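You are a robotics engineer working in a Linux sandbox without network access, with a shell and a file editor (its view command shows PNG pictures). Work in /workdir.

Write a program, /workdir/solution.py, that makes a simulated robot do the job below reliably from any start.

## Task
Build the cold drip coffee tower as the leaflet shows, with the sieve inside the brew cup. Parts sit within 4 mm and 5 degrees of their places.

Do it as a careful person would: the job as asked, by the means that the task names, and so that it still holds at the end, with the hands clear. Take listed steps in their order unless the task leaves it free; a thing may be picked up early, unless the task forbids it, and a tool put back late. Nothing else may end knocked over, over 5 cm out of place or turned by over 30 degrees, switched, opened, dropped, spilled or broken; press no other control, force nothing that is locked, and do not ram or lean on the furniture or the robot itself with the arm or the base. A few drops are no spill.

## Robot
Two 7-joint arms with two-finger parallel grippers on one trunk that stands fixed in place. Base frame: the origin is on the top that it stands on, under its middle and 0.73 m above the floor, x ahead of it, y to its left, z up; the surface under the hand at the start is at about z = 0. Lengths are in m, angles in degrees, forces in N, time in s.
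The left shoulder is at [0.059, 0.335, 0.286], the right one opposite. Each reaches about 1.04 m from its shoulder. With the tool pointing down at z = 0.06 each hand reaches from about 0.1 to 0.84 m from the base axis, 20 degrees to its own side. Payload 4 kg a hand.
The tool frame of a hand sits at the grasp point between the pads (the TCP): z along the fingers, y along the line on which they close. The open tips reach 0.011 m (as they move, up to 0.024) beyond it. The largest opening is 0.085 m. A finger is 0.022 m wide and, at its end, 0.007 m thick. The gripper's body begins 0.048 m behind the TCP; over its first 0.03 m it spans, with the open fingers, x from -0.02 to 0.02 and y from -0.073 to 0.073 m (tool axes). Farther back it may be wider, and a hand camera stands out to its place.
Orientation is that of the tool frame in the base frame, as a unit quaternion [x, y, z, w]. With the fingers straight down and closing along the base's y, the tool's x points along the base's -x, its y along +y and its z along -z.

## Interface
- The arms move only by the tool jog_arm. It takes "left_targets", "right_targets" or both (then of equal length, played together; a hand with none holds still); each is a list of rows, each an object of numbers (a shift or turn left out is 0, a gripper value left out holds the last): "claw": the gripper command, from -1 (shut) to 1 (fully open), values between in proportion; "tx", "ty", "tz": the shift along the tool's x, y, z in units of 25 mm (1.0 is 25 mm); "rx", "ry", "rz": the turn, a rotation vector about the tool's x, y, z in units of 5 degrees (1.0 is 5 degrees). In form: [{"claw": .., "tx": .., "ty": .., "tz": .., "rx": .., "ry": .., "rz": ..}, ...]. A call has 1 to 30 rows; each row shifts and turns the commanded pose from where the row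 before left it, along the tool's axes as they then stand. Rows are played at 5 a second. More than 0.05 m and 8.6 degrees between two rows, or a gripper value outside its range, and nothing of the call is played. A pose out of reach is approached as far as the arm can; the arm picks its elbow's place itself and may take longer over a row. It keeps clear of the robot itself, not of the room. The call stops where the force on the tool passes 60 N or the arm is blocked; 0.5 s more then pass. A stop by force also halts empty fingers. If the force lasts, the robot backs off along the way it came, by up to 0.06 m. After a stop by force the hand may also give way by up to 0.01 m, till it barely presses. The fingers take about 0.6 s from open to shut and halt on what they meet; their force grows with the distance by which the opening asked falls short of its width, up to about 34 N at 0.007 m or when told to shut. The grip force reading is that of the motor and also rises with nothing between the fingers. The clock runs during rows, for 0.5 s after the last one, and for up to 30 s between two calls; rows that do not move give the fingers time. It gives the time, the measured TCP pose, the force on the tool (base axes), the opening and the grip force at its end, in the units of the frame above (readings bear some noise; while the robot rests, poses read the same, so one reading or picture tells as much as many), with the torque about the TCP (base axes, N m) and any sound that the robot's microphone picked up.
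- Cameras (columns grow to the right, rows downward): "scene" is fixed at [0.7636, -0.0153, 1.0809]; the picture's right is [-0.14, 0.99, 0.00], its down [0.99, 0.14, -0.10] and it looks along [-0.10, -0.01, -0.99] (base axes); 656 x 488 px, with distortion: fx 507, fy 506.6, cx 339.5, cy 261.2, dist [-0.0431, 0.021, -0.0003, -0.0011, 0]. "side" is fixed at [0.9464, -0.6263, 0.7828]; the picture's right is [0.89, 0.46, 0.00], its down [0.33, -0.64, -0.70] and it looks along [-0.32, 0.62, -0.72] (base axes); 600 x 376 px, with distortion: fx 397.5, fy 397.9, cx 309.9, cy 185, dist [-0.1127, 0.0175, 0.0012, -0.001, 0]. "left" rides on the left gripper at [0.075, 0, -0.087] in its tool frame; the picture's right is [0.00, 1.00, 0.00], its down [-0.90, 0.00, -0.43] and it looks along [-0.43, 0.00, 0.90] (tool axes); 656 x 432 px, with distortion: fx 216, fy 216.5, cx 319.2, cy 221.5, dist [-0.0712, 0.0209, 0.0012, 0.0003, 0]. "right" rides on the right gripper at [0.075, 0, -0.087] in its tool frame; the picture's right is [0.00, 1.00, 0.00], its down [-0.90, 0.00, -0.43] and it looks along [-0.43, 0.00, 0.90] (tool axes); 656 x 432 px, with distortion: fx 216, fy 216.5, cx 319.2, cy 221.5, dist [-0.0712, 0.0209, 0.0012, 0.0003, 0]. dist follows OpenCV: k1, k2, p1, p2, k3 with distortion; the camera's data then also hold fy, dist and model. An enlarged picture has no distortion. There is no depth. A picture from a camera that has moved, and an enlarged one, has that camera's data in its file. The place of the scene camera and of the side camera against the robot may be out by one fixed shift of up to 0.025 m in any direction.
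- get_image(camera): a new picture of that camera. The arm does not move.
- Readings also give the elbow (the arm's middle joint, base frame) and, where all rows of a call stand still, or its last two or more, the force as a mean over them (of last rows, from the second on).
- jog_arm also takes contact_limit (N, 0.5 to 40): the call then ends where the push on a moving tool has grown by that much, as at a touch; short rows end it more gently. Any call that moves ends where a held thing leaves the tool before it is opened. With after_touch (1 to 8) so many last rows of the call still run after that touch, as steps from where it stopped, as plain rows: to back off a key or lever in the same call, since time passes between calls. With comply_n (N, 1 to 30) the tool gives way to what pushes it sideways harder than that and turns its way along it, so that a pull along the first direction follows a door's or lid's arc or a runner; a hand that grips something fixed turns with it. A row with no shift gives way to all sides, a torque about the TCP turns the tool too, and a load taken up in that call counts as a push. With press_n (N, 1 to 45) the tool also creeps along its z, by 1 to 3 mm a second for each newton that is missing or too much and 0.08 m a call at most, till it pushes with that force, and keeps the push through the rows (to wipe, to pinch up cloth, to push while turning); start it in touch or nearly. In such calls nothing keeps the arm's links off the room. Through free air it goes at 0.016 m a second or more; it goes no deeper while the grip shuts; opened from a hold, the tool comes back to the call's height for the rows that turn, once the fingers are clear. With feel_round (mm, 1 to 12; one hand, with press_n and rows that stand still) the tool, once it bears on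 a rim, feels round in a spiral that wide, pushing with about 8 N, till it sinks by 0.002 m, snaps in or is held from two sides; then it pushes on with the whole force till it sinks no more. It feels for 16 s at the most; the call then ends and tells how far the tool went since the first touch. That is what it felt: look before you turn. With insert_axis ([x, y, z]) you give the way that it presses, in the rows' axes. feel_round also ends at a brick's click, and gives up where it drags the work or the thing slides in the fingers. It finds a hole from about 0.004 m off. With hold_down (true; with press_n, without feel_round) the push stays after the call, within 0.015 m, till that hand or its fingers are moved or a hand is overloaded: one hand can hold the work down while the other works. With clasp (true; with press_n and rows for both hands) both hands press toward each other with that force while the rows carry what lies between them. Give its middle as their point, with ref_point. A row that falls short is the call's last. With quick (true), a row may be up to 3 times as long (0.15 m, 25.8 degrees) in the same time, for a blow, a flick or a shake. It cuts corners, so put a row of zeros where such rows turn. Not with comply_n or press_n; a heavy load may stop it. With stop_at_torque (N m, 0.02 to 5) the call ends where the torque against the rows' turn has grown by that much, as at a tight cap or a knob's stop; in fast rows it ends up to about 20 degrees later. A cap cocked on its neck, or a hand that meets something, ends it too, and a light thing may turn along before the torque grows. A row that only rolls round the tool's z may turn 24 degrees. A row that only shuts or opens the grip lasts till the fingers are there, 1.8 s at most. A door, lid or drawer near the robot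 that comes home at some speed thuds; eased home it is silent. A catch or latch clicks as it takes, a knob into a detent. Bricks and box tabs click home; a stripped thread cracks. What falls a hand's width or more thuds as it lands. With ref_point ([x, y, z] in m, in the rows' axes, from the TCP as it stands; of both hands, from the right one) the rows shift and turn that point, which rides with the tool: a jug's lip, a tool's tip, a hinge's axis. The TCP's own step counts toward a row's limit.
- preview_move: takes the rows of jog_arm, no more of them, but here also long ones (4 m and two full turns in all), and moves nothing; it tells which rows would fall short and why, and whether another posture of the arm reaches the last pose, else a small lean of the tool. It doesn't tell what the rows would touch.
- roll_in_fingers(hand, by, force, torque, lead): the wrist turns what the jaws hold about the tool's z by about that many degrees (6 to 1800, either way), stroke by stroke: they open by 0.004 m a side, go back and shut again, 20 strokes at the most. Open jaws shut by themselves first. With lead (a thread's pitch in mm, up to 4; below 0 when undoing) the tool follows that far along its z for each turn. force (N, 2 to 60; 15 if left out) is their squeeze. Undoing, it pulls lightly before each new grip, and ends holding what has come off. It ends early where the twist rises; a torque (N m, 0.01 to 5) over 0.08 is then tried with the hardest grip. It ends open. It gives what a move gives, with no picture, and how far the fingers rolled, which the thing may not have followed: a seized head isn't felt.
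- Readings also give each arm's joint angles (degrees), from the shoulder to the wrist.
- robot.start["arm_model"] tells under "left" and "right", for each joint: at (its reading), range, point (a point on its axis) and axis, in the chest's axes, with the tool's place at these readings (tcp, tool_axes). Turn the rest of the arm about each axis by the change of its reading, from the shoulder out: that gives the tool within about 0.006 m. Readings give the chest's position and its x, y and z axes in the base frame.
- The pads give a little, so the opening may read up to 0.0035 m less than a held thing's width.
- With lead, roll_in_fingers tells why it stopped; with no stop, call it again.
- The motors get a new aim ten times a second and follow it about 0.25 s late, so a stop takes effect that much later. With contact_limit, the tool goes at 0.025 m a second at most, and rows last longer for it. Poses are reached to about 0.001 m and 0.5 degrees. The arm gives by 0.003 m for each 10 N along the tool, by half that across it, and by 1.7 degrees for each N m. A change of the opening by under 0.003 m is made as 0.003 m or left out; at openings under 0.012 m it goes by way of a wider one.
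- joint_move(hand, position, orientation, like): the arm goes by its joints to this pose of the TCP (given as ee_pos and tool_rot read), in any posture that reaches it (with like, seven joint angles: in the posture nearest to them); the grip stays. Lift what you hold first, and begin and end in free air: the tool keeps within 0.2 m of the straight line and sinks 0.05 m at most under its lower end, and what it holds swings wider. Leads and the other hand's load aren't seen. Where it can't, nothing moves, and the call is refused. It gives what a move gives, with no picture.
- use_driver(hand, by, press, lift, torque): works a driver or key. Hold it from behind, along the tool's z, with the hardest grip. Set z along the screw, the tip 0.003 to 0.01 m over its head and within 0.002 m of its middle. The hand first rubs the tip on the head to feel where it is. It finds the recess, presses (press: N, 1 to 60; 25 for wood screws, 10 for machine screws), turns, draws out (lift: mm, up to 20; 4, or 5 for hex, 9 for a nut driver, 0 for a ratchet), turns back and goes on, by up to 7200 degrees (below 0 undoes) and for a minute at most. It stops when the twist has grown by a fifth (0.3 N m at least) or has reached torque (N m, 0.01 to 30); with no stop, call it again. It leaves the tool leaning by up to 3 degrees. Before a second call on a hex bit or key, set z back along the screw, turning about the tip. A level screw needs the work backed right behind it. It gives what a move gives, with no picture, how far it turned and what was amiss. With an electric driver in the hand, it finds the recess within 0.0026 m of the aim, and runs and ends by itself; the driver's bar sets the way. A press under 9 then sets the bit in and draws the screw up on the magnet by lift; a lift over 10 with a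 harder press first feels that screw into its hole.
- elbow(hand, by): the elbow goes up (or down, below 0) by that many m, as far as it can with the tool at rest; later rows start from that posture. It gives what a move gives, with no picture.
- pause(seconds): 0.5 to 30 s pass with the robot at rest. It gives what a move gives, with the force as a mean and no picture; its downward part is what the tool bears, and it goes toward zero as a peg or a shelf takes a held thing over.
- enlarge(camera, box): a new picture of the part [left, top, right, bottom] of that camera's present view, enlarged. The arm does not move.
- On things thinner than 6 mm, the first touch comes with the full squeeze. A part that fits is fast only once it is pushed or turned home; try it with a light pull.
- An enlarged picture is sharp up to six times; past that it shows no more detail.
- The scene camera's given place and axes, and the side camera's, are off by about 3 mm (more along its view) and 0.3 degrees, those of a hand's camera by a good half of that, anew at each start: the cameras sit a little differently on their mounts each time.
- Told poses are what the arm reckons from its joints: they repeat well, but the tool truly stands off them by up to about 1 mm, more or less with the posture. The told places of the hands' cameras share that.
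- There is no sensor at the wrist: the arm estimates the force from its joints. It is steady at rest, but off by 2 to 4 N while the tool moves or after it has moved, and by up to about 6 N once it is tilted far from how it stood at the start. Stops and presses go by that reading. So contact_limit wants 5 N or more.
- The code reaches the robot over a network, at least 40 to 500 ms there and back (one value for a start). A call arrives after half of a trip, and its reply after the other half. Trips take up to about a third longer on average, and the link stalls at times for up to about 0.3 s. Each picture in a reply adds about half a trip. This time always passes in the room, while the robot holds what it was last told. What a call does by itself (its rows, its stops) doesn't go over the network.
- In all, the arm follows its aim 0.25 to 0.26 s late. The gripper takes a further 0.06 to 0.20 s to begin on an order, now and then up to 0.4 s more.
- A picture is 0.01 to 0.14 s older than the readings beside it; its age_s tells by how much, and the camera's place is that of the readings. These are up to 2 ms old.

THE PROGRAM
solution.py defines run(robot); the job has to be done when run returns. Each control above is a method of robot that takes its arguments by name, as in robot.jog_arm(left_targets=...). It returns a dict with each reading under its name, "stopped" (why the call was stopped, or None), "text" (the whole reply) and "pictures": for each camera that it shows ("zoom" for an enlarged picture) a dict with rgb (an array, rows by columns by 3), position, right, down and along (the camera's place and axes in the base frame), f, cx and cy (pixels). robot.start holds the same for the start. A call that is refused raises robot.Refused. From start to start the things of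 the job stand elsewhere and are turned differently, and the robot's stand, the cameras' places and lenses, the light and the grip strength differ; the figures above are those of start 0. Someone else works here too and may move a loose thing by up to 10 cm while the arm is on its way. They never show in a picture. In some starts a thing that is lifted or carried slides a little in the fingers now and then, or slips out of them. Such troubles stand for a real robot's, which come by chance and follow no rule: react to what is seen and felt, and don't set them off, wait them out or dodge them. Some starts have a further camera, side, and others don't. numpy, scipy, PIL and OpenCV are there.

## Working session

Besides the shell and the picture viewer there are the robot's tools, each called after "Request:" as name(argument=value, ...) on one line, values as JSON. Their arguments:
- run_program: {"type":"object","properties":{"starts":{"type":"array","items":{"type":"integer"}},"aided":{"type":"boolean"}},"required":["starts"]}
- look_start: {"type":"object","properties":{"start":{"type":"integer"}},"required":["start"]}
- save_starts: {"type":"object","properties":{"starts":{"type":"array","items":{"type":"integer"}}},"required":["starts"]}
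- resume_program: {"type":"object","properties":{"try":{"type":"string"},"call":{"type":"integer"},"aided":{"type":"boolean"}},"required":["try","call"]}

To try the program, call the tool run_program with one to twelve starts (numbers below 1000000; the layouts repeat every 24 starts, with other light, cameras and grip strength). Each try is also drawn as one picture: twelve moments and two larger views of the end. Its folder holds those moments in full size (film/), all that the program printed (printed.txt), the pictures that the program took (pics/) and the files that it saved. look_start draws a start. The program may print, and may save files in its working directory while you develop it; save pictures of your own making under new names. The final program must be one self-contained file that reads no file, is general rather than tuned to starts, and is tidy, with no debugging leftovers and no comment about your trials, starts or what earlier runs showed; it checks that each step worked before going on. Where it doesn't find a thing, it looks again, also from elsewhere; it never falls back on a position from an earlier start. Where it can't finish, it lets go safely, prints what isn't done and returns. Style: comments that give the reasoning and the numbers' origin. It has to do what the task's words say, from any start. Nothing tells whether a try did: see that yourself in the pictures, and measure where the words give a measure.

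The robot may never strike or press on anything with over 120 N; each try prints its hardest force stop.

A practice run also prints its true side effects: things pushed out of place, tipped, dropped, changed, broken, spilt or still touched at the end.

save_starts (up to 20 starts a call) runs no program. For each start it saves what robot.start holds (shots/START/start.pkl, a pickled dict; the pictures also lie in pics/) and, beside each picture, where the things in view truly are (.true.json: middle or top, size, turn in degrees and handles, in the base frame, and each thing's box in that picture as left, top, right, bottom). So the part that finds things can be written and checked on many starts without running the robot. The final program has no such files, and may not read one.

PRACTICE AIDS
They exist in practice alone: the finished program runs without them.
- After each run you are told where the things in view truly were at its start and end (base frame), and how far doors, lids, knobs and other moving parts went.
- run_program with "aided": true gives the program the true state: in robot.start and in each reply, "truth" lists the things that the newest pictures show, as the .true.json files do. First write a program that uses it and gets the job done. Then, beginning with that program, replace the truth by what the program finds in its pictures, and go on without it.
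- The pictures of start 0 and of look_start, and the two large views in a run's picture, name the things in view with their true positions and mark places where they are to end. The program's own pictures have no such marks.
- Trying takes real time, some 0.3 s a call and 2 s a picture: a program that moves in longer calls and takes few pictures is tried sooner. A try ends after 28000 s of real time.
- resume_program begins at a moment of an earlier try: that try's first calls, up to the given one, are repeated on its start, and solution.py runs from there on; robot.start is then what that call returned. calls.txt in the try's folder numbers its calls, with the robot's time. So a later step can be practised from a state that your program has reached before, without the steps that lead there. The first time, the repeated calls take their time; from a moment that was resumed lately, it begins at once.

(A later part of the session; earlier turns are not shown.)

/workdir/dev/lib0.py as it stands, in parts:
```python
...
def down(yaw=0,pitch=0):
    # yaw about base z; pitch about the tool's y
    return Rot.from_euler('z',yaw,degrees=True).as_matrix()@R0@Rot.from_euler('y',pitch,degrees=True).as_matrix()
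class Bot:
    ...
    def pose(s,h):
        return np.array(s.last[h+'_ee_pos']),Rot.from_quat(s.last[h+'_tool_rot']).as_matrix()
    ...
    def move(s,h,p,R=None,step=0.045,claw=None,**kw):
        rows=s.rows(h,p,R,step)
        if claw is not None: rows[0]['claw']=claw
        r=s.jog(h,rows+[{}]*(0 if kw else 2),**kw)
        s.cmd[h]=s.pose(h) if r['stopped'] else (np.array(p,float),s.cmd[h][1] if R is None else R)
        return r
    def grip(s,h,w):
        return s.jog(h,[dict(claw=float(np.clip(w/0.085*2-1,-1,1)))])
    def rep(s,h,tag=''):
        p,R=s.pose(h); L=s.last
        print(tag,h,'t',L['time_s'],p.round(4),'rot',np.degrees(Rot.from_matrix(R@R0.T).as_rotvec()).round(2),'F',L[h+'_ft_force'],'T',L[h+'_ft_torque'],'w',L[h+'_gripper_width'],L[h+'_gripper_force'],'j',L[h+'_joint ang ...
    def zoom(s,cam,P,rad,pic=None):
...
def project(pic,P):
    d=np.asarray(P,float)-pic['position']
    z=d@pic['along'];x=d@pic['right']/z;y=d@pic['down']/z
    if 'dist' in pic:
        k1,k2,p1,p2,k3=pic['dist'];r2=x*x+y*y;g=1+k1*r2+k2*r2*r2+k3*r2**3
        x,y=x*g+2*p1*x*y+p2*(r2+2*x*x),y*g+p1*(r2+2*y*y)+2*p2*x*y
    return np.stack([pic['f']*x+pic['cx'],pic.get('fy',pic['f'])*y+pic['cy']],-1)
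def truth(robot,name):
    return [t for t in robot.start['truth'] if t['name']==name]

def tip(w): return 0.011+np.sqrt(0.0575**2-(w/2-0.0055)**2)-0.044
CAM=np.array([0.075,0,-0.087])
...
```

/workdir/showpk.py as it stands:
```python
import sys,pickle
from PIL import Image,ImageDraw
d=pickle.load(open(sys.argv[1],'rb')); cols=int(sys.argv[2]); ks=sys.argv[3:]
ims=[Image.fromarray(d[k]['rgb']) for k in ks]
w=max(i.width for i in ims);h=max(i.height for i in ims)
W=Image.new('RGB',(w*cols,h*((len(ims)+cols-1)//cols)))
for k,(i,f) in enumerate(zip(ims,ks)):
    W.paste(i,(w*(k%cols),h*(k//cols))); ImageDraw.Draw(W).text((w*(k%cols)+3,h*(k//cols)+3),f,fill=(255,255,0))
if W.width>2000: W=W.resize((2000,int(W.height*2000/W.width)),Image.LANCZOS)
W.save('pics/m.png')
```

View /workdir/pics/m.png

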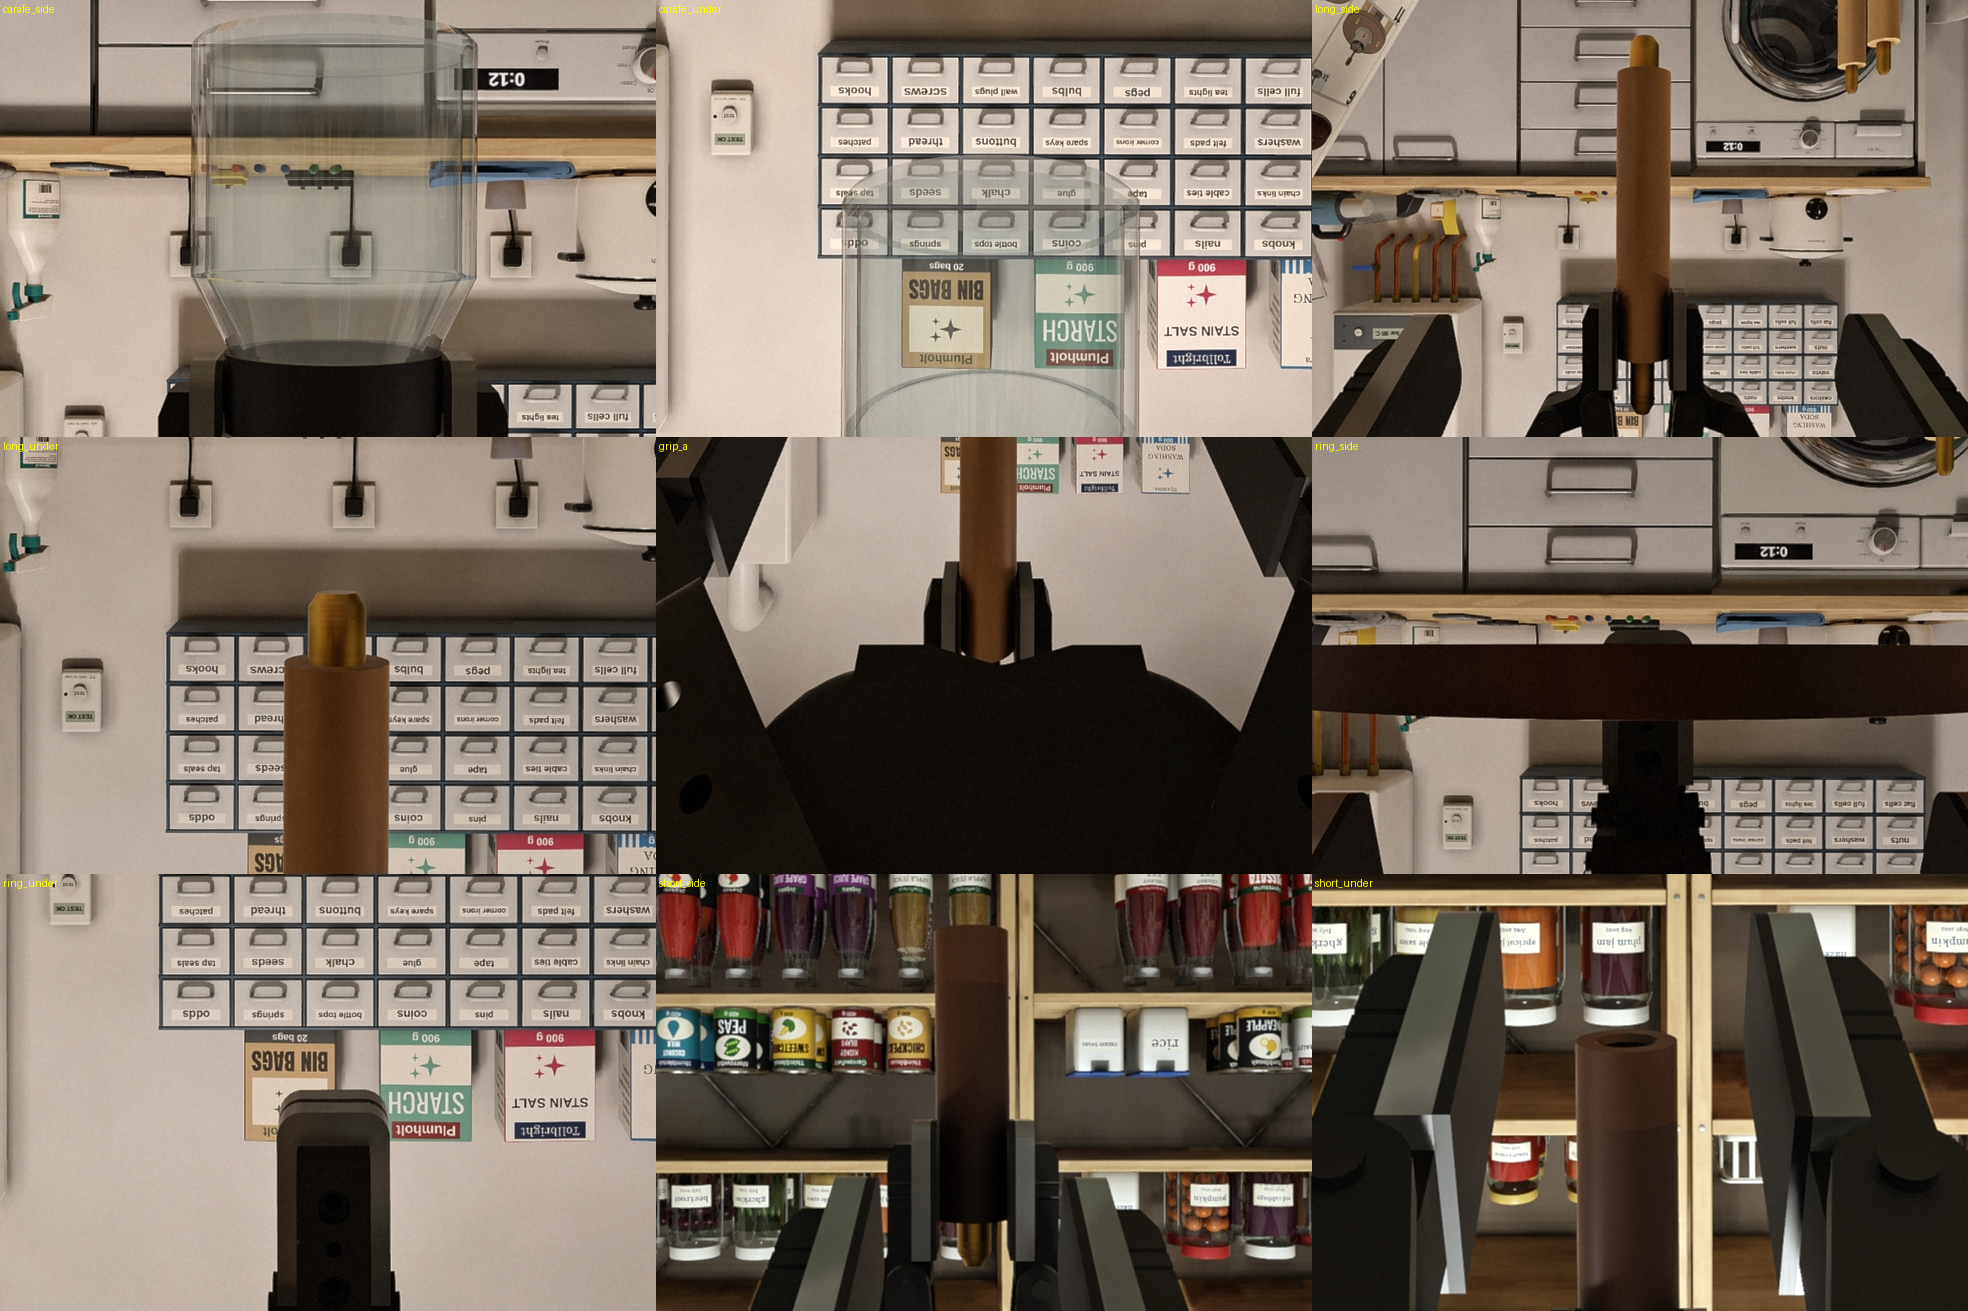

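```bash
cd /workdir; cat > dev/e3.py <<'EOF'
def run(robot):
    b=Bot(robot); out={}
    T=lambda n,i=0: np.array(sorted(truth(robot,n),key=lambda t:t['centre'][1])[i]['centre'])
    plan={'right':[('cup',T('steel brew cup'),0.05,0.05,0,0.07),('sieve',T('coffee sieve'),0.013,0.041,0,0.03)],
      'left':[('dish',T('white drip dish'),0.054,0.019,0,0.07),('res',T('blue water reservoir'),0.06,0.09,0,0.08),('lid',T('reservoir lid'),0.06,0.019,-90,0.075),('rod',T('brass valve rod'),0.016,0.091,-90,0.04)]}
    for h,o,sg in(('right','left',1),('left','right',-1)):
        b.move(h,[0.55,-sg*0.3,0.35],down(0)); b.move(o,[0.55,sg*0.3,0.35],down(0),claw=1)
        yw=270 if o=='left' else -270
        b.move(o,[0.55,sg*0.3,0.35],down(yw/2)); b.move(o,[0.55,sg*0.3,0.35],down(yw))
        R=down(yw,-64.5); p=np.array([0.52,sg*0.06,0.27])-R@CAM
        b.move(o,p,R); b.rep(o,'viewer')
        S=np.array([0.52,-sg*0.17,0])
        for name,c,w,tz,yaw,ow in plan[h]:
            xy=c[:2].copy()
            z=tz+tip(w); hz=0.17 if name!='rod' else 0.18
            b.move(h,[0.56,-sg*0.2,0.2],down(yaw*sg),claw=ow/0.085*2-1)
            b.move(h,[xy[0],xy[1],hz]); b.rep(h,name+' above')
            out[name+'_top']=b.zoom(h,c,0.05)
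            b.move(h,[xy[0],xy[1],z],step=0.02)
            b.grip(h,0); b.rep(h,name+' gripped')
            b.move(h,[xy[0],xy[1],hz],step=0.02)
            out[name+'_held']=b.zoom(h,c+[0,0,hz-z],0.06)
            zc=0.27+(z-c[2])
            b.move(h,[0.56,-sg*0.2,0.22])
            b.move(h,S+[0,0,zc],down(-90*sg)); b.rep(h,name+' shown')
            out[name+'_pose']=b.pose(h); out[name+'_z']=z
            out[name+'_side']=b.zoom(o,S+[0,0,0.27],{'res':0.06,'rod':0.06}.get(name,0.04))
            b.move(h,S+[0,0,zc+0.06])
            out[name+'_pose2']=b.pose(h)
            out[name+'_under']=b.zoom(o,S+[0,0,0.33-(c[2]-0.008)*0.8],0.04)
            b.move(h,[0.56,-sg*0.2,0.22],down(yaw*sg))
            b.move(h,[xy[0],xy[1],hz])
            b.move(h,[xy[0],xy[1],z+0.03]);b.move(h,[xy[0],xy[1],z+0.0005],step=0.005); b.rep(h,name+' back')
            b.grip(h,ow); b.move(h,[xy[0],xy[1],hz])
        if h=='right':
            b.move(h,[0.56,-0.2,0.2]); 
            for yaw in(0,-90):
              for w in(0.085,0.05,0.015):
                b.move(h,[0.52,-0.27,0.17],down(yaw),claw=w/0.085*2-1)
                k=f'g{yaw}_{w}'; out[k]=b.zoom(o,[0.52,-0.27,0.24],0.11); out[k+'_pose']=b.pose(h)
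            out['gfull']=robot.get_image(camera=o)['pictures'][o]
            print(robot.preview_move(right_targets=[dict(tz=-8),dict(tz=-8),dict(rz=30)])['text'])
            print(robot.preview_move(right_targets=[dict(tz=-2)]))
            b.move(h,[0.55,-0.3,0.3],down(0))
        b.move(o,[0.55,sg*0.3,0.35],down(yw));b.move(o,[0.55,sg*0.3,0.35],down(yw/2));b.move(o,[0.55,sg*0.3,0.35],down(0))
    pickle.dump(out,open('meas.pkl','wb'))
EOF
cat dev/lib0.py dev/e3.py > solution.py
```

```text
(no output)
```

Request:
run_program(starts=[20], aided=true)

```text
start 20: the program ran to its end; ended at 264 s after 141 calls; force stops 0; side effects: none; picture: runs/008_start20/film.png
truly, at the start (base frame, m): long post middle [0.695, -0.175, 0.085], turned 90.0 degrees; short post middle [0.695, 0.325, 0.058], turned 90.0 degrees; long post middle [0.695, -0.235, 0.085], turned 90.0 degrees; short post middle [0.695, 0.385, 0.058], turned 90.0 degrees; long post middle [0.695, -0.295, 0.085], turned 90.0 degrees; short post middle [0.695, 0.445, 0.058], turned 90.0 degrees; wooden ring middle [0.525, -0.245, 0.023], turned 90.0 degrees; wooden ring middle [0.525, 0.395, 0.023], turned 90.0 degrees; small carafe middle [0.48, -0.09, 0.049], turned 90.0 degrees; steel brew cup middle [0.568, -0.094, 0.038], turned 64.0 degrees; coffee sieve middle [0.661, -0.115, 0.03], turned -85.0 degrees; white drip dish middle [0.573, 0.223, 0.019], turned -45.0 degrees; blue water reservoir middle [0.48, 0.24, 0.061], turned 90.0 degrees; reservoir lid middle [0.695, 0.225, 0.018], turned 90.0 degrees; brass valve rod middle [0.704, 0.126, 0.057], turned 90.0 degrees; coffee tower leaflet middle [0.294, -0.061, 0.133], turned 89.0 degrees
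truly, at the end (base frame, m): long post middle [0.695, -0.175, 0.085], turned 90.0 degrees; short post middle [0.695, 0.325, 0.058], turned 90.0 degrees; long post middle [0.695, -0.235, 0.085], turned 90.0 degrees; short post middle [0.695, 0.385, 0.058], turned 90.0 degrees; long post middle [0.695, -0.295, 0.085], turned 90.0 degrees; short post middle [0.695, 0.445, 0.058], turned 90.0 degrees; wooden ring middle [0.525, -0.245, 0.023], turned 90.0 degrees; wooden ring middle [0.525, 0.395, 0.023], turned 90.0 degrees; small carafe middle [0.48, -0.09, 0.049], turned 90.0 degrees; steel brew cup middle [0.568, -0.094, 0.038], turned 64.0 degrees; coffee sieve middle [0.661, -0.115, 0.03], turned -85.0 degrees; white drip dish middle [0.574, 0.222, 0.019], turned -46.0 degrees; blue water reservoir middle [0.48, 0.24, 0.061], turned 90.0 degrees; reservoir lid middle [0.694, 0.225, 0.018], turned 90.0 degrees; brass valve rod middle [0.706, 0.126, 0.057], turned 76.0 degrees; green counter mat middle [0.585, 0.075, 0.019], turned 90.0 degrees
25.6, 88.7, 26.5, 47.5, 147.7]
STOP stopped in row 8 (left hand): the held thing left the tool; the commanded pose is now the measured one
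dish shown left t 145.1 [0.5199 0.1693 0.2914] rot [-0.13  0.13 90.  ] F [-0.2, 0.5, 0.1] T [-0.09, -0.07, 0.11] w 0.0 16.2 j [10.5, 26.1, -13.7, 76.4, 6.0, 78.2, 65.9]
dish back left t 157.1 [0.5733 0.2229 0.0431] rot [0. 0. 0.] F [-3.0, 0.8, 5.8] T [0.28, -0.16, 0.16] w 0.0 10.1 j [-3.5, 49.7, -26.2, 88.5, 26.9, 48.2, 147.2]
res above left t 164.3 [0.4799 0.2402 0.1701] rot [-0.11 -0.11  0.  ] F [-0.3, 1.6, -0.5] T [-0.12, 0.0, 0.02] w 0.0807 0.0 j [-11.9, 29.4, -34.5, 100.9, 19.6, 55.8, 149.7]
res gripped left t 168.8 [0.4797 0.2397 0.109 ] rot [-0.11  0.    0.  ] F [0.9, -0.3, -0.6] T [0.18, 0.06, 0.06] w 0.06 19.8 j [-8.6, 34.5, -30.2, 105.4, 23.2, 46.2, 146.5]
res shown left t 176.6 [0.5202 0.1699 0.3184] rot [ 0.    0.   89.84] F [0.7, 0.2, -1.2] T [-0.05, 0.06, 0.05] w 0.06 20.1 j [10.1, 25.6, -14.7, 72.3, 6.4, 82.9, 66.0]
res back left t 188.5 [0.4795 0.2395 0.1094] rot [ 0.   -0.23 -0.23] F [0.0, 0.7, -0.6] T [0.04, -0.04, 0.05] w 0.06 20.2 j [-8.6, 34.4, -30.3, 105.6, 23.3, 46.0, 146.5]
lid above left t 196.8 [0.6942 0.2249 0.1703] rot [ 0.13 -0.13 90.  ] F [0.3, 1.2, -1.1] T [-0.09, -0.09, -0.03] w 0.0756 0.1 j [6.3, 53.1, -8.3, 48.3, 6.9, 79.0, 77.4]
lid gripped left t 201.8 [0.6948 0.2251 0.0379] rot [ 0.13 -0.13 90.  ] F [-0.9, -0.7, -0.3] T [0.29, -0.28, 0.05] w 0.06 20.4 j [6.5, 60.7, -6.8, 57.3, 6.8, 62.4, 77.0]
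lid shown left t 210.0 [0.5199 0.17   0.2898] rot [ 0.13 -0.13 90.  ] F [0.6, -0.3, -1.4] T [0.17, 0.15, 0.04] w 0.06 19.9 j [12.1, 25.9, -11.2, 76.7, 5.1, 77.9, 66.7]
lid back left t 220.7 [0.6944 0.2248 0.038 ] rot [ 0.13 -0.13 90.  ] F [0.1, 0.5, -0.5] T [0.05, 0.06, 0.17] w 0.06 19.8 j [6.2, 60.6, -7.5, 57.4, 7.5, 62.4, 76.6]
rod above left t 227.8 [0.7044 0.1261 0.1795] rot [ 0.13 -0.13 90.  ] F [0.4, 1.4, 1.3] T [-0.18, -0.08, 0.03] w 0.0399 0.1 j [15.6, 59.6, -7.5, 32.6, 6.5, 88.0, 70.3]
rod gripped left t 231.7 [0.7042 0.1257 0.1155] rot [ 0.13 -0.13 90.  ] F [0.8, -0.2, -0.3] T [0.3, 0.14, 0.07] w 0.0159 19.4 j [15.3, 61.4, -7.5, 40.5, 6.8, 78.4, 69.7]
rod shown left t 238.1 [0.5204 0.1703 0.3287] rot [ 0.13 -0.13 90.  ] F [-0.1, 0.3, 0.2] T [0.06, -0.04, -0.08] w 0.0156 19.8 j [11.9, 25.2, -11.7, 70.7, 5.0, 84.6, 67.0]
rod back left t 248.6 [0.7042 0.1255 0.1157] rot [ 0.13 -0.13 90.  ] F [-0.1, 0.2, 0.5] T [0.36, -0.02, 0.08] w 0.0156 19.7 j [15.2, 61.5, -7.7, 40.5, 7.0, 78.4, 69.7]
```

```bash
cd /workdir; cut -c1-330 runs/008_start20/printed.txt | head -20;python3 showpk.py runs/008_start20/meas.pkl 3 cup_side cup_under cup_top sieve_side sieve_held dish_top res_side res_under res_held lid_side lid_under rod_side
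```

```text
viewer left t 16.6 [ 0.5201 -0.051   0.2999] rot [-50.26 -49.99 -79.51] F [1.9, 0.0, -1.2] T [-0.01, 0.22, -0.34] w 0.0852 0.1 j [11.5, 33.6, -1.2, 96.8, -76.4, 64.5, -55.6]
cup above right t 20.7 [ 0.5688 -0.0959  0.1699] rot [ 1.03 -0.11 -0.23] F [0.7, -4.9, 0.5] T [0.55, -0.02, 0.22] w 0.0705 0.0 j [7.1, 44.5, -33.3, 73.2, 23.5, 68.6, 138.8]
cup gripped right t 24.1 [ 0.5681 -0.0949  0.1207] rot [ 0.8   0.11 -0.11] F [2.4, -1.3, 0.6] T [0.31, 0.32, 0.14] w 0.0 16.0 j [7.6, 47.7, -32.1, 76.8, 25.5, 62.3, 137.1]
cup shown right t 32.2 [ 0.5199 -0.1696  0.3528] rot [ -0.13  -0.25 -90.16] F [0.1, -0.7, 0.1] T [-0.03, -0.01, 0.37] w 0.0 15.9 j [8.8, 25.4, -17.8, 66.7, 7.7, 89.0, 64.8]
cup back right t 44.1 [ 0.5686 -0.0947  0.1211] rot [0.8  0.11 0.11] F [2.0, -3.7, 1.8] T [0.61, 0.23, 0.39] w 0.0 15.8 j [7.9, 47.7, -31.4, 76.6, 24.9, 62.4, 137.8]
sieve above right t 51.3 [ 0.6596 -0.1154  0.2189] rot [ 0.   -0.11  0.  ] F [0.0, 0.1, 0.0] T [0.0, -0.05, 0.04] w 0.0303 0.1 j [9.4, 53.4, -31.5, 43.9, 24.8, 87.4, 149.3]
sieve gripped right t 55.3 [ 0.6608 -0.1155  0.1154] rot [ 0.11 -0.11  0.  ] F [1.2, -1.8, 0.6] T [0.31, 0.25, 0.34] w 0.0 16.2 j [7.9, 57.8, -30.4, 54.7, 26.5, 73.1, 146.5]
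sieve shown right t 63.8 [ 0.5201 -0.1697  0.3548] rot [  0.    -0.38 -89.68] F [1.6, -0.9, -0.9] T [-0.01, 0.11, 0.37] w 0.0 16.1 j [9.1, 25.3, -17.4, 66.4, 7.6, 89.3, 65.3]
sieve back right t 75.9 [ 0.661  -0.1152  0.1153] rot [0.   0.23 0.  ] F [1.3, -1.5, 0.9] T [0.27, 0.12, 0.14] w 0.0 16.2 j [8.6, 57.7, -28.7, 54.2, 25.0, 73.4, 147.4]
right hand would fall short: row 2, 3 (row 2: joint 6 at its end (1 is at the shoulder); short by 0.118 m and 0.0 degrees; no clear posture reaches the last pose from here; it does with the tool turned by [15.0, -26.0, 0.0] degrees about the base axes)
{'stopped': None, 'text': 'every row is in reach', 'every row is in reach': '', 'truth': [{'name': 'long post', 'centre': [0.695, -0.175, 0.085], 'size': [0.022, 0.022, 0.152], 'yaw': 90.0, 'tilt': 0, 'foot_top_z': [0.009, 0.161]}, {'name': 'short post', 'centre': [0.695, 0.325, 0.058], 'size': [0.022, 0.022, 0.099], 'yaw': 90.0
viewer right t 128.3 [0.5195 0.0505 0.3495] rot [ 49.83 -50.23  79.46] F [0.9, 0.7, -3.1] T [0.51, -0.01, 0.4] w 0.0849 0.0 j [11.7, 29.2, -1.0, 93.6, -73.3, 66.0, -63.5]
dish above left t 131.9 [0.5732 0.2233 0.1694] rot [-0.11  0.   -0.11] F [0.1, 0.5, -1.4] T [-0.02, -0.12, 0.13] w 0.0705 0.1 j [-6.2, 39.9, -31.2, 81.3, 21.4, 64.7, 151.8]
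dish gripped left t 137.0 [0.5731 0.2231 0.0393] rot [-0.11  0.   -0.11] F [-0.8, 1.0, 0.3] T [-0.04, -0.2, -0.03] w 0.0519 19.8 j [-3.4, 49.9, -25.6, 88.7, 26.5, 47.5, 147.7]
STOP stopped in row 8 (left hand): the held thing left the tool; the commanded pose is now the measured one
dish shown left t 145.1 [0.5199 0.1693 0.2914] rot [-0.13  0.13 90.  ] F [-0.2, 0.5, 0.1] T [-0.09, -0.07, 0.11] w 0.0 16.2 j [10.5, 26.1, -13.7, 76.4, 6.0, 78.2, 65.9]
dish back left t 157.1 [0.5733 0.2229 0.0431] rot [0. 0. 0.] F [-3.0, 0.8, 5.8] T [0.28, -0.16, 0.16] w 0.0 10.1 j [-3.5, 49.7, -26.2, 88.5, 26.9, 48.2, 147.2]
res above left t 164.3 [0.4799 0.2402 0.1701] rot [-0.11 -0.11  0.  ] F [-0.3, 1.6, -0.5] T [-0.12, 0.0, 0.02] w 0.0807 0.0 j [-11.9, 29.4, -34.5, 100.9, 19.6, 55.8, 149.7]
res gripped left t 168.8 [0.4797 0.2397 0.109 ] rot [-0.11  0.    0.  ] F [0.9, -0.3, -0.6] T [0.18, 0.06, 0.06] w 0.06 19.8 j [-8.6, 34.5, -30.2, 105.4, 23.2, 46.2, 146.5]
res shown left t 176.6 [0.5202 0.1699 0.3184] rot [ 0.    0.   89.84] F [0.7, 0.2, -1.2] T [-0.05, 0.06, 0.05] w 0.06 20.1 j [10.1, 25.6, -14.7, 72.3, 6.4, 82.9, 66.0]
```

View /workdir/pics/m.png

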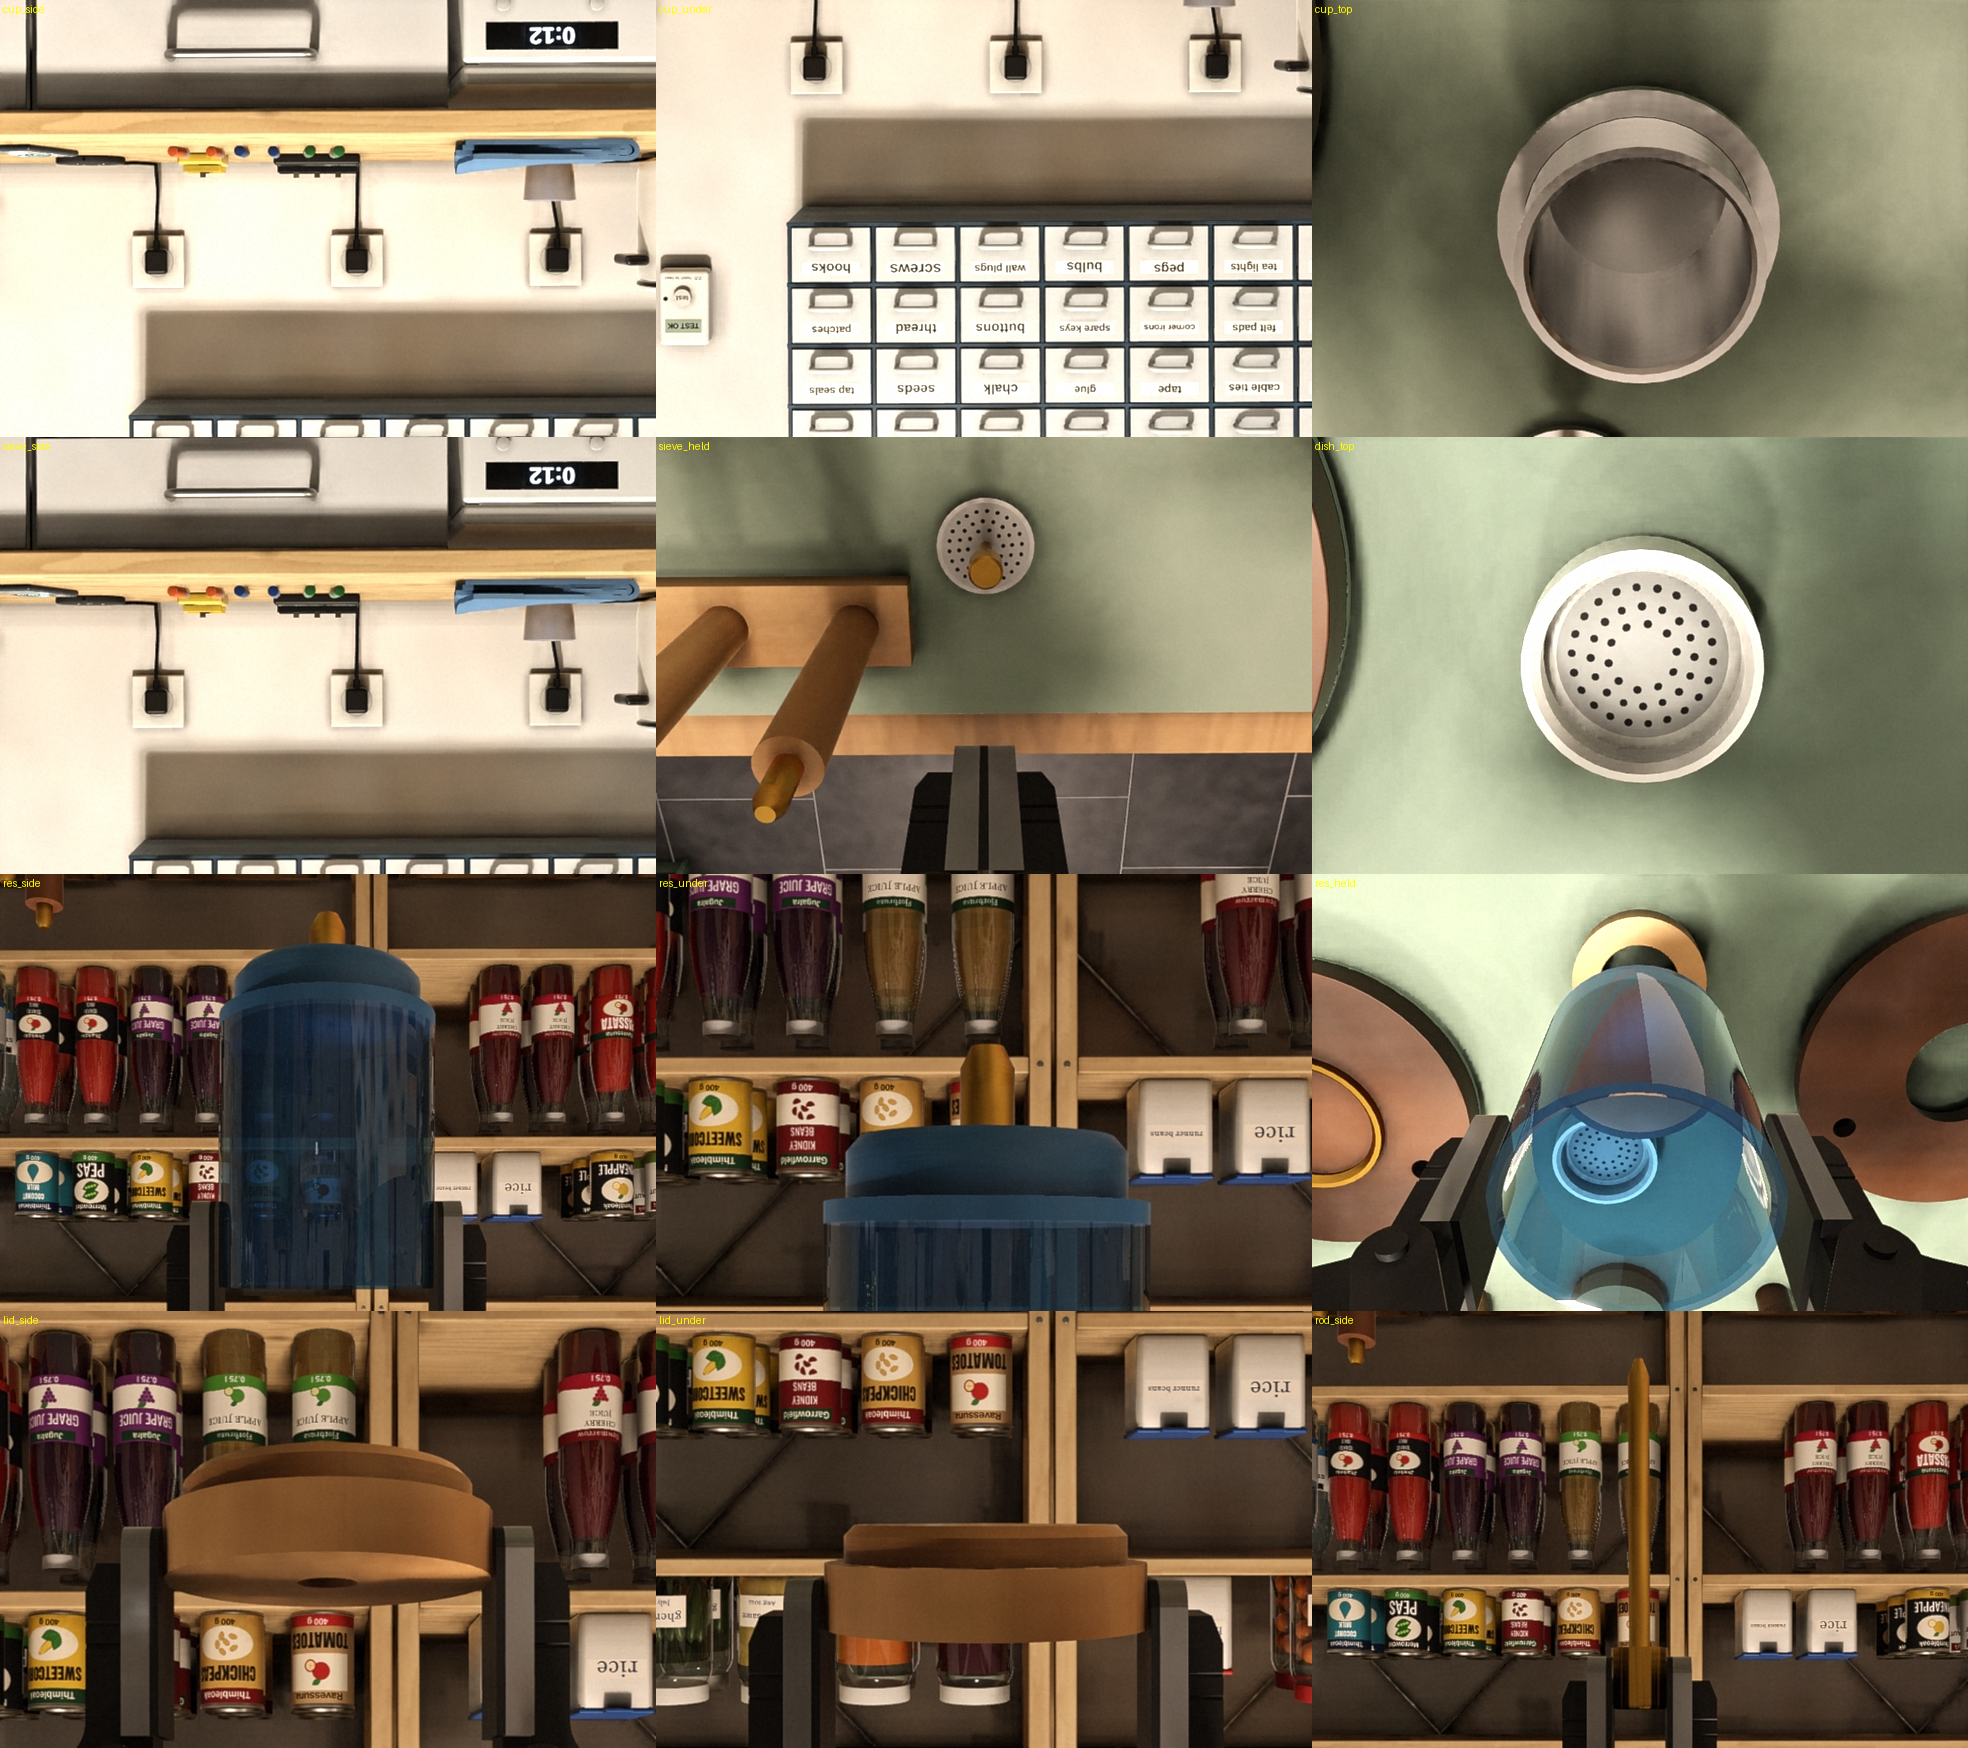

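```bash
cd /workdir; python3 showpk.py runs/008_start20/meas.pkl 3 dish_held g0_0.085 g-90_0.085 g-90_0.05 g-90_0.015 gfull lid_top lid_held rod_held; sed -n 60,70p runs/008_start20/calls.txt
```

```text
60 108.5 s jog_arm
61 113.0 s jog_arm
62 114.4 s jog_arm
63 116.0 s jog_arm
64 120.6 s jog_arm
65 125.3 s jog_arm
66 128.3 s jog_arm
67 130.5 s jog_arm
68 131.9 s jog_arm
69 132.2 s enlarge
70 135.1 s jog_arm
```

View /workdir/pics/m.png

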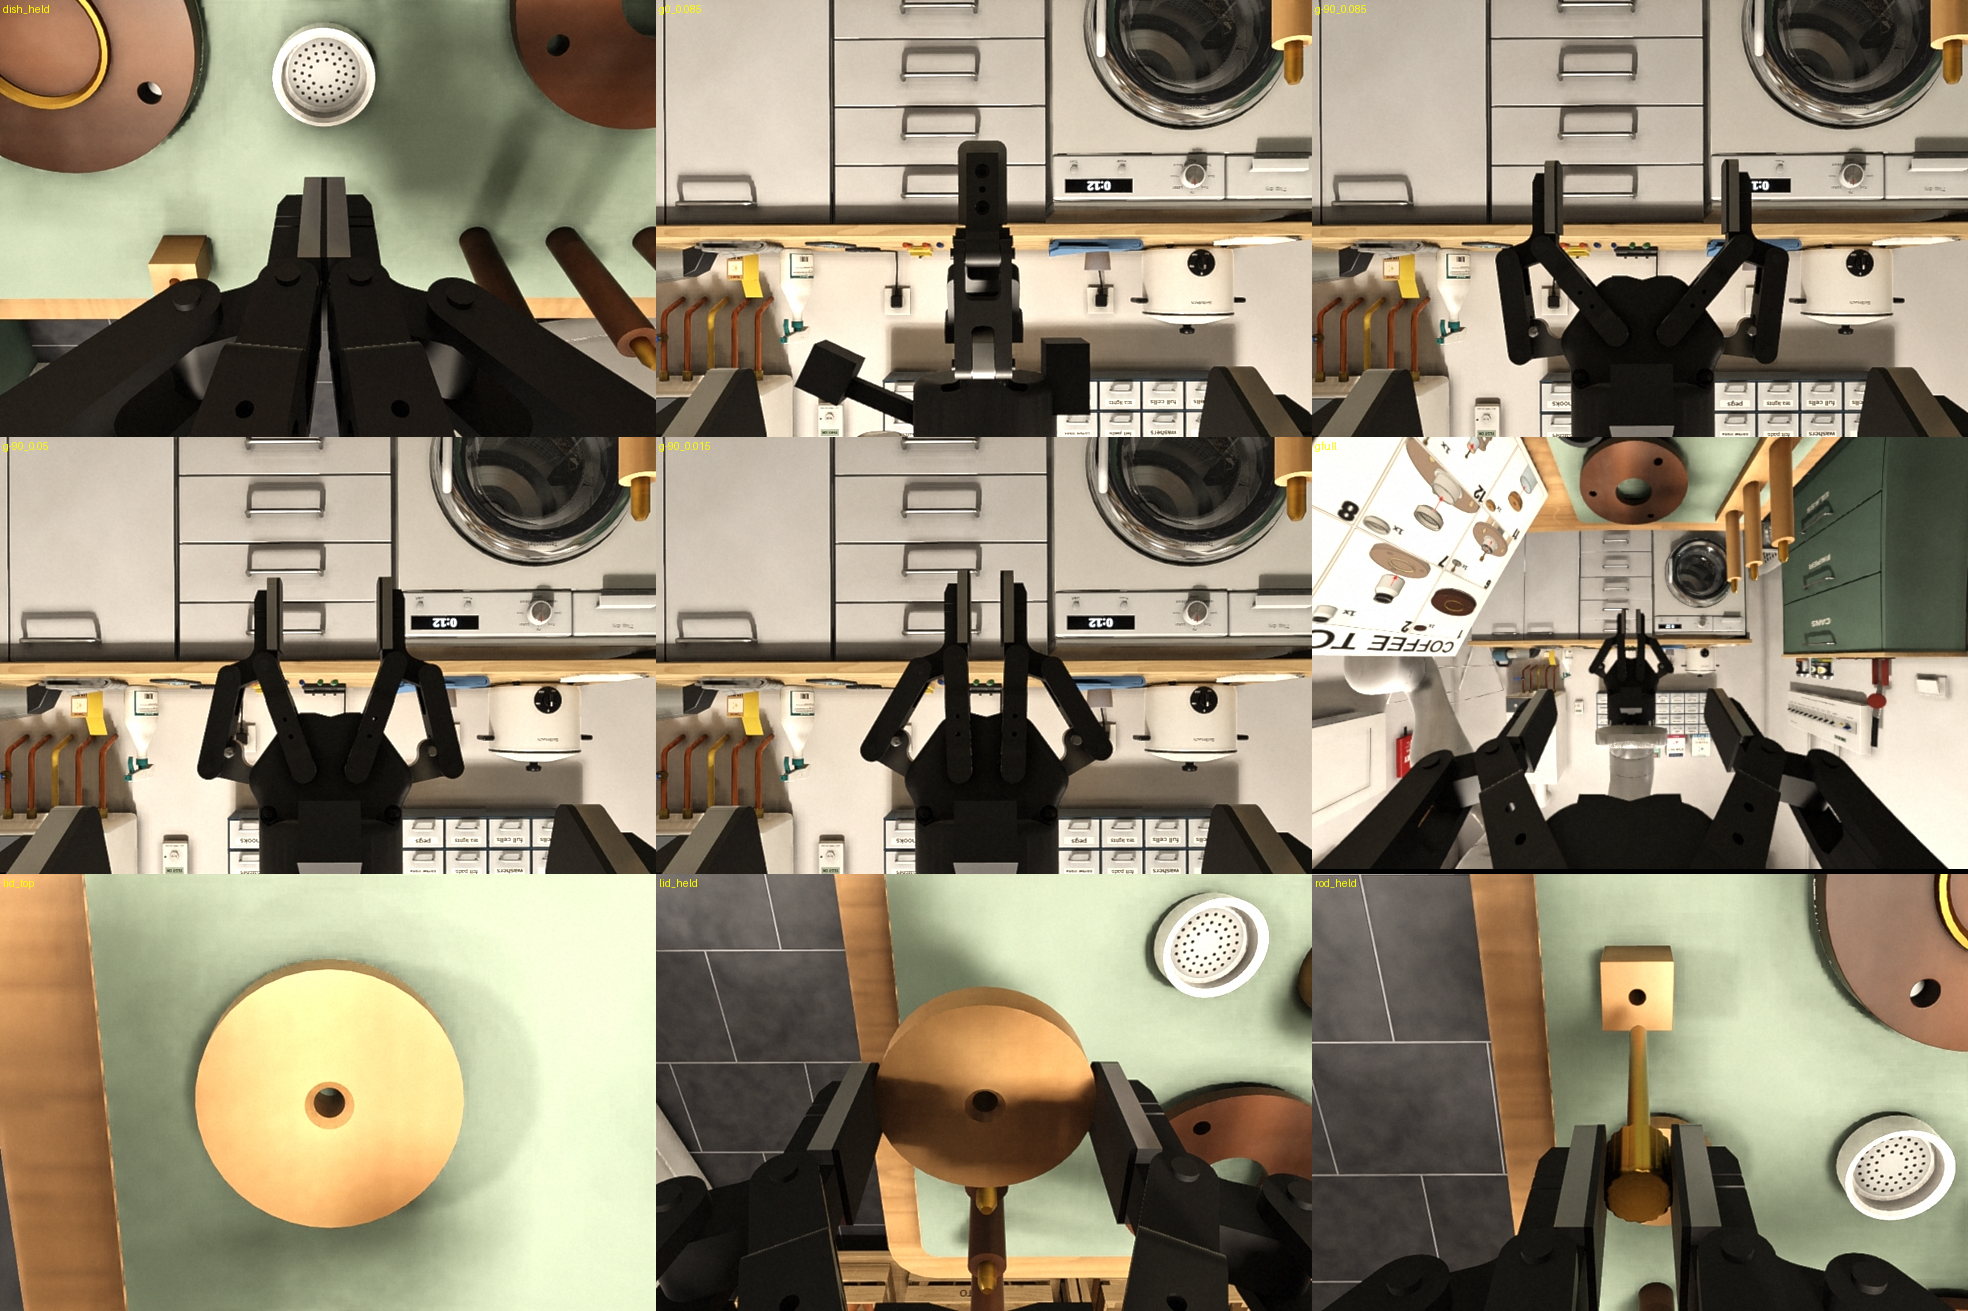

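```bash
cd /workdir; cat > meas1.py <<'EOF'
# back-project a side picture on to the vertical plane through the tool axis and draw a mm grid in part coordinates
import pickle,sys,numpy as np,cv2
from PIL import Image,ImageDraw
exec(open('dev/lib0.py').read())
def flat(run,name,key,foot,z0,z1,r1,sc=8):
    d=pickle.load(open(f'runs/{run}/meas.pkl','rb'))
    p,R=d[name+('_pose' if key=='side' else '_pose2')]; pic=d[name+'_'+key]
    o=p+[0,0,foot-d[name+'_z']]
    X,Z=np.meshgrid(np.arange(-r1*sc,r1*sc)/sc,z1-np.arange((z1-z0)*sc)/sc)
    P=o+np.stack([X,0*X,Z],-1)/1000
    uv=project(pic,P.reshape(-1,3)).reshape(*X.shape,2).astype(np.float32)
    im=cv2.remap(pic['rgb'],uv[...,0],uv[...,1],cv2.INTER_CUBIC)
    im=(255*(im/255.)**0.6).astype(np.uint8)
    I=Image.fromarray(im);D=ImageDraw.Draw(I)
    for z in range(int(np.ceil(z0/5))*5,z1,5):
        y=(z1-z)*sc; D.text((0,y-5),str(z),fill=(255,0,0))
        for x in range(-(r1//5)*5,r1,5): D.ellipse([(x+r1)*sc-1,y-1,(x+r1)*sc+1,y+1],fill=(255,0,0) if x else (0,0,255))
    return I
ims=[flat('007_start2','long','side',0.009,-5,160,20,6),flat('007_start2','short','side',0.008,-5,105,20,9),flat('008_start20','rod','side',0.008,-5,105,15,9),flat('008_start20','res','under',0.009,-5,40,35,10),flat('008_start20','lid','under',0.008,-5,25,35,10),flat('007_start2','long','under',0.009,-3,21,15,10),flat('007_start2','short','under',0.008,-5,19,15,10)]
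W=Image.new('RGB',(1600,1000));x=0
for i in ims[:3]: W.paste(i,(x,0)); x+=i.width+5
W.paste(ims[3],(x,0));W.paste(ims[4],(x,455));W.paste(ims[5],(x,760));W.paste(ims[6],(x+310,760))
W.save('pics/m.png')
EOF
python3 meas1.py
```

```text
(no output)
```

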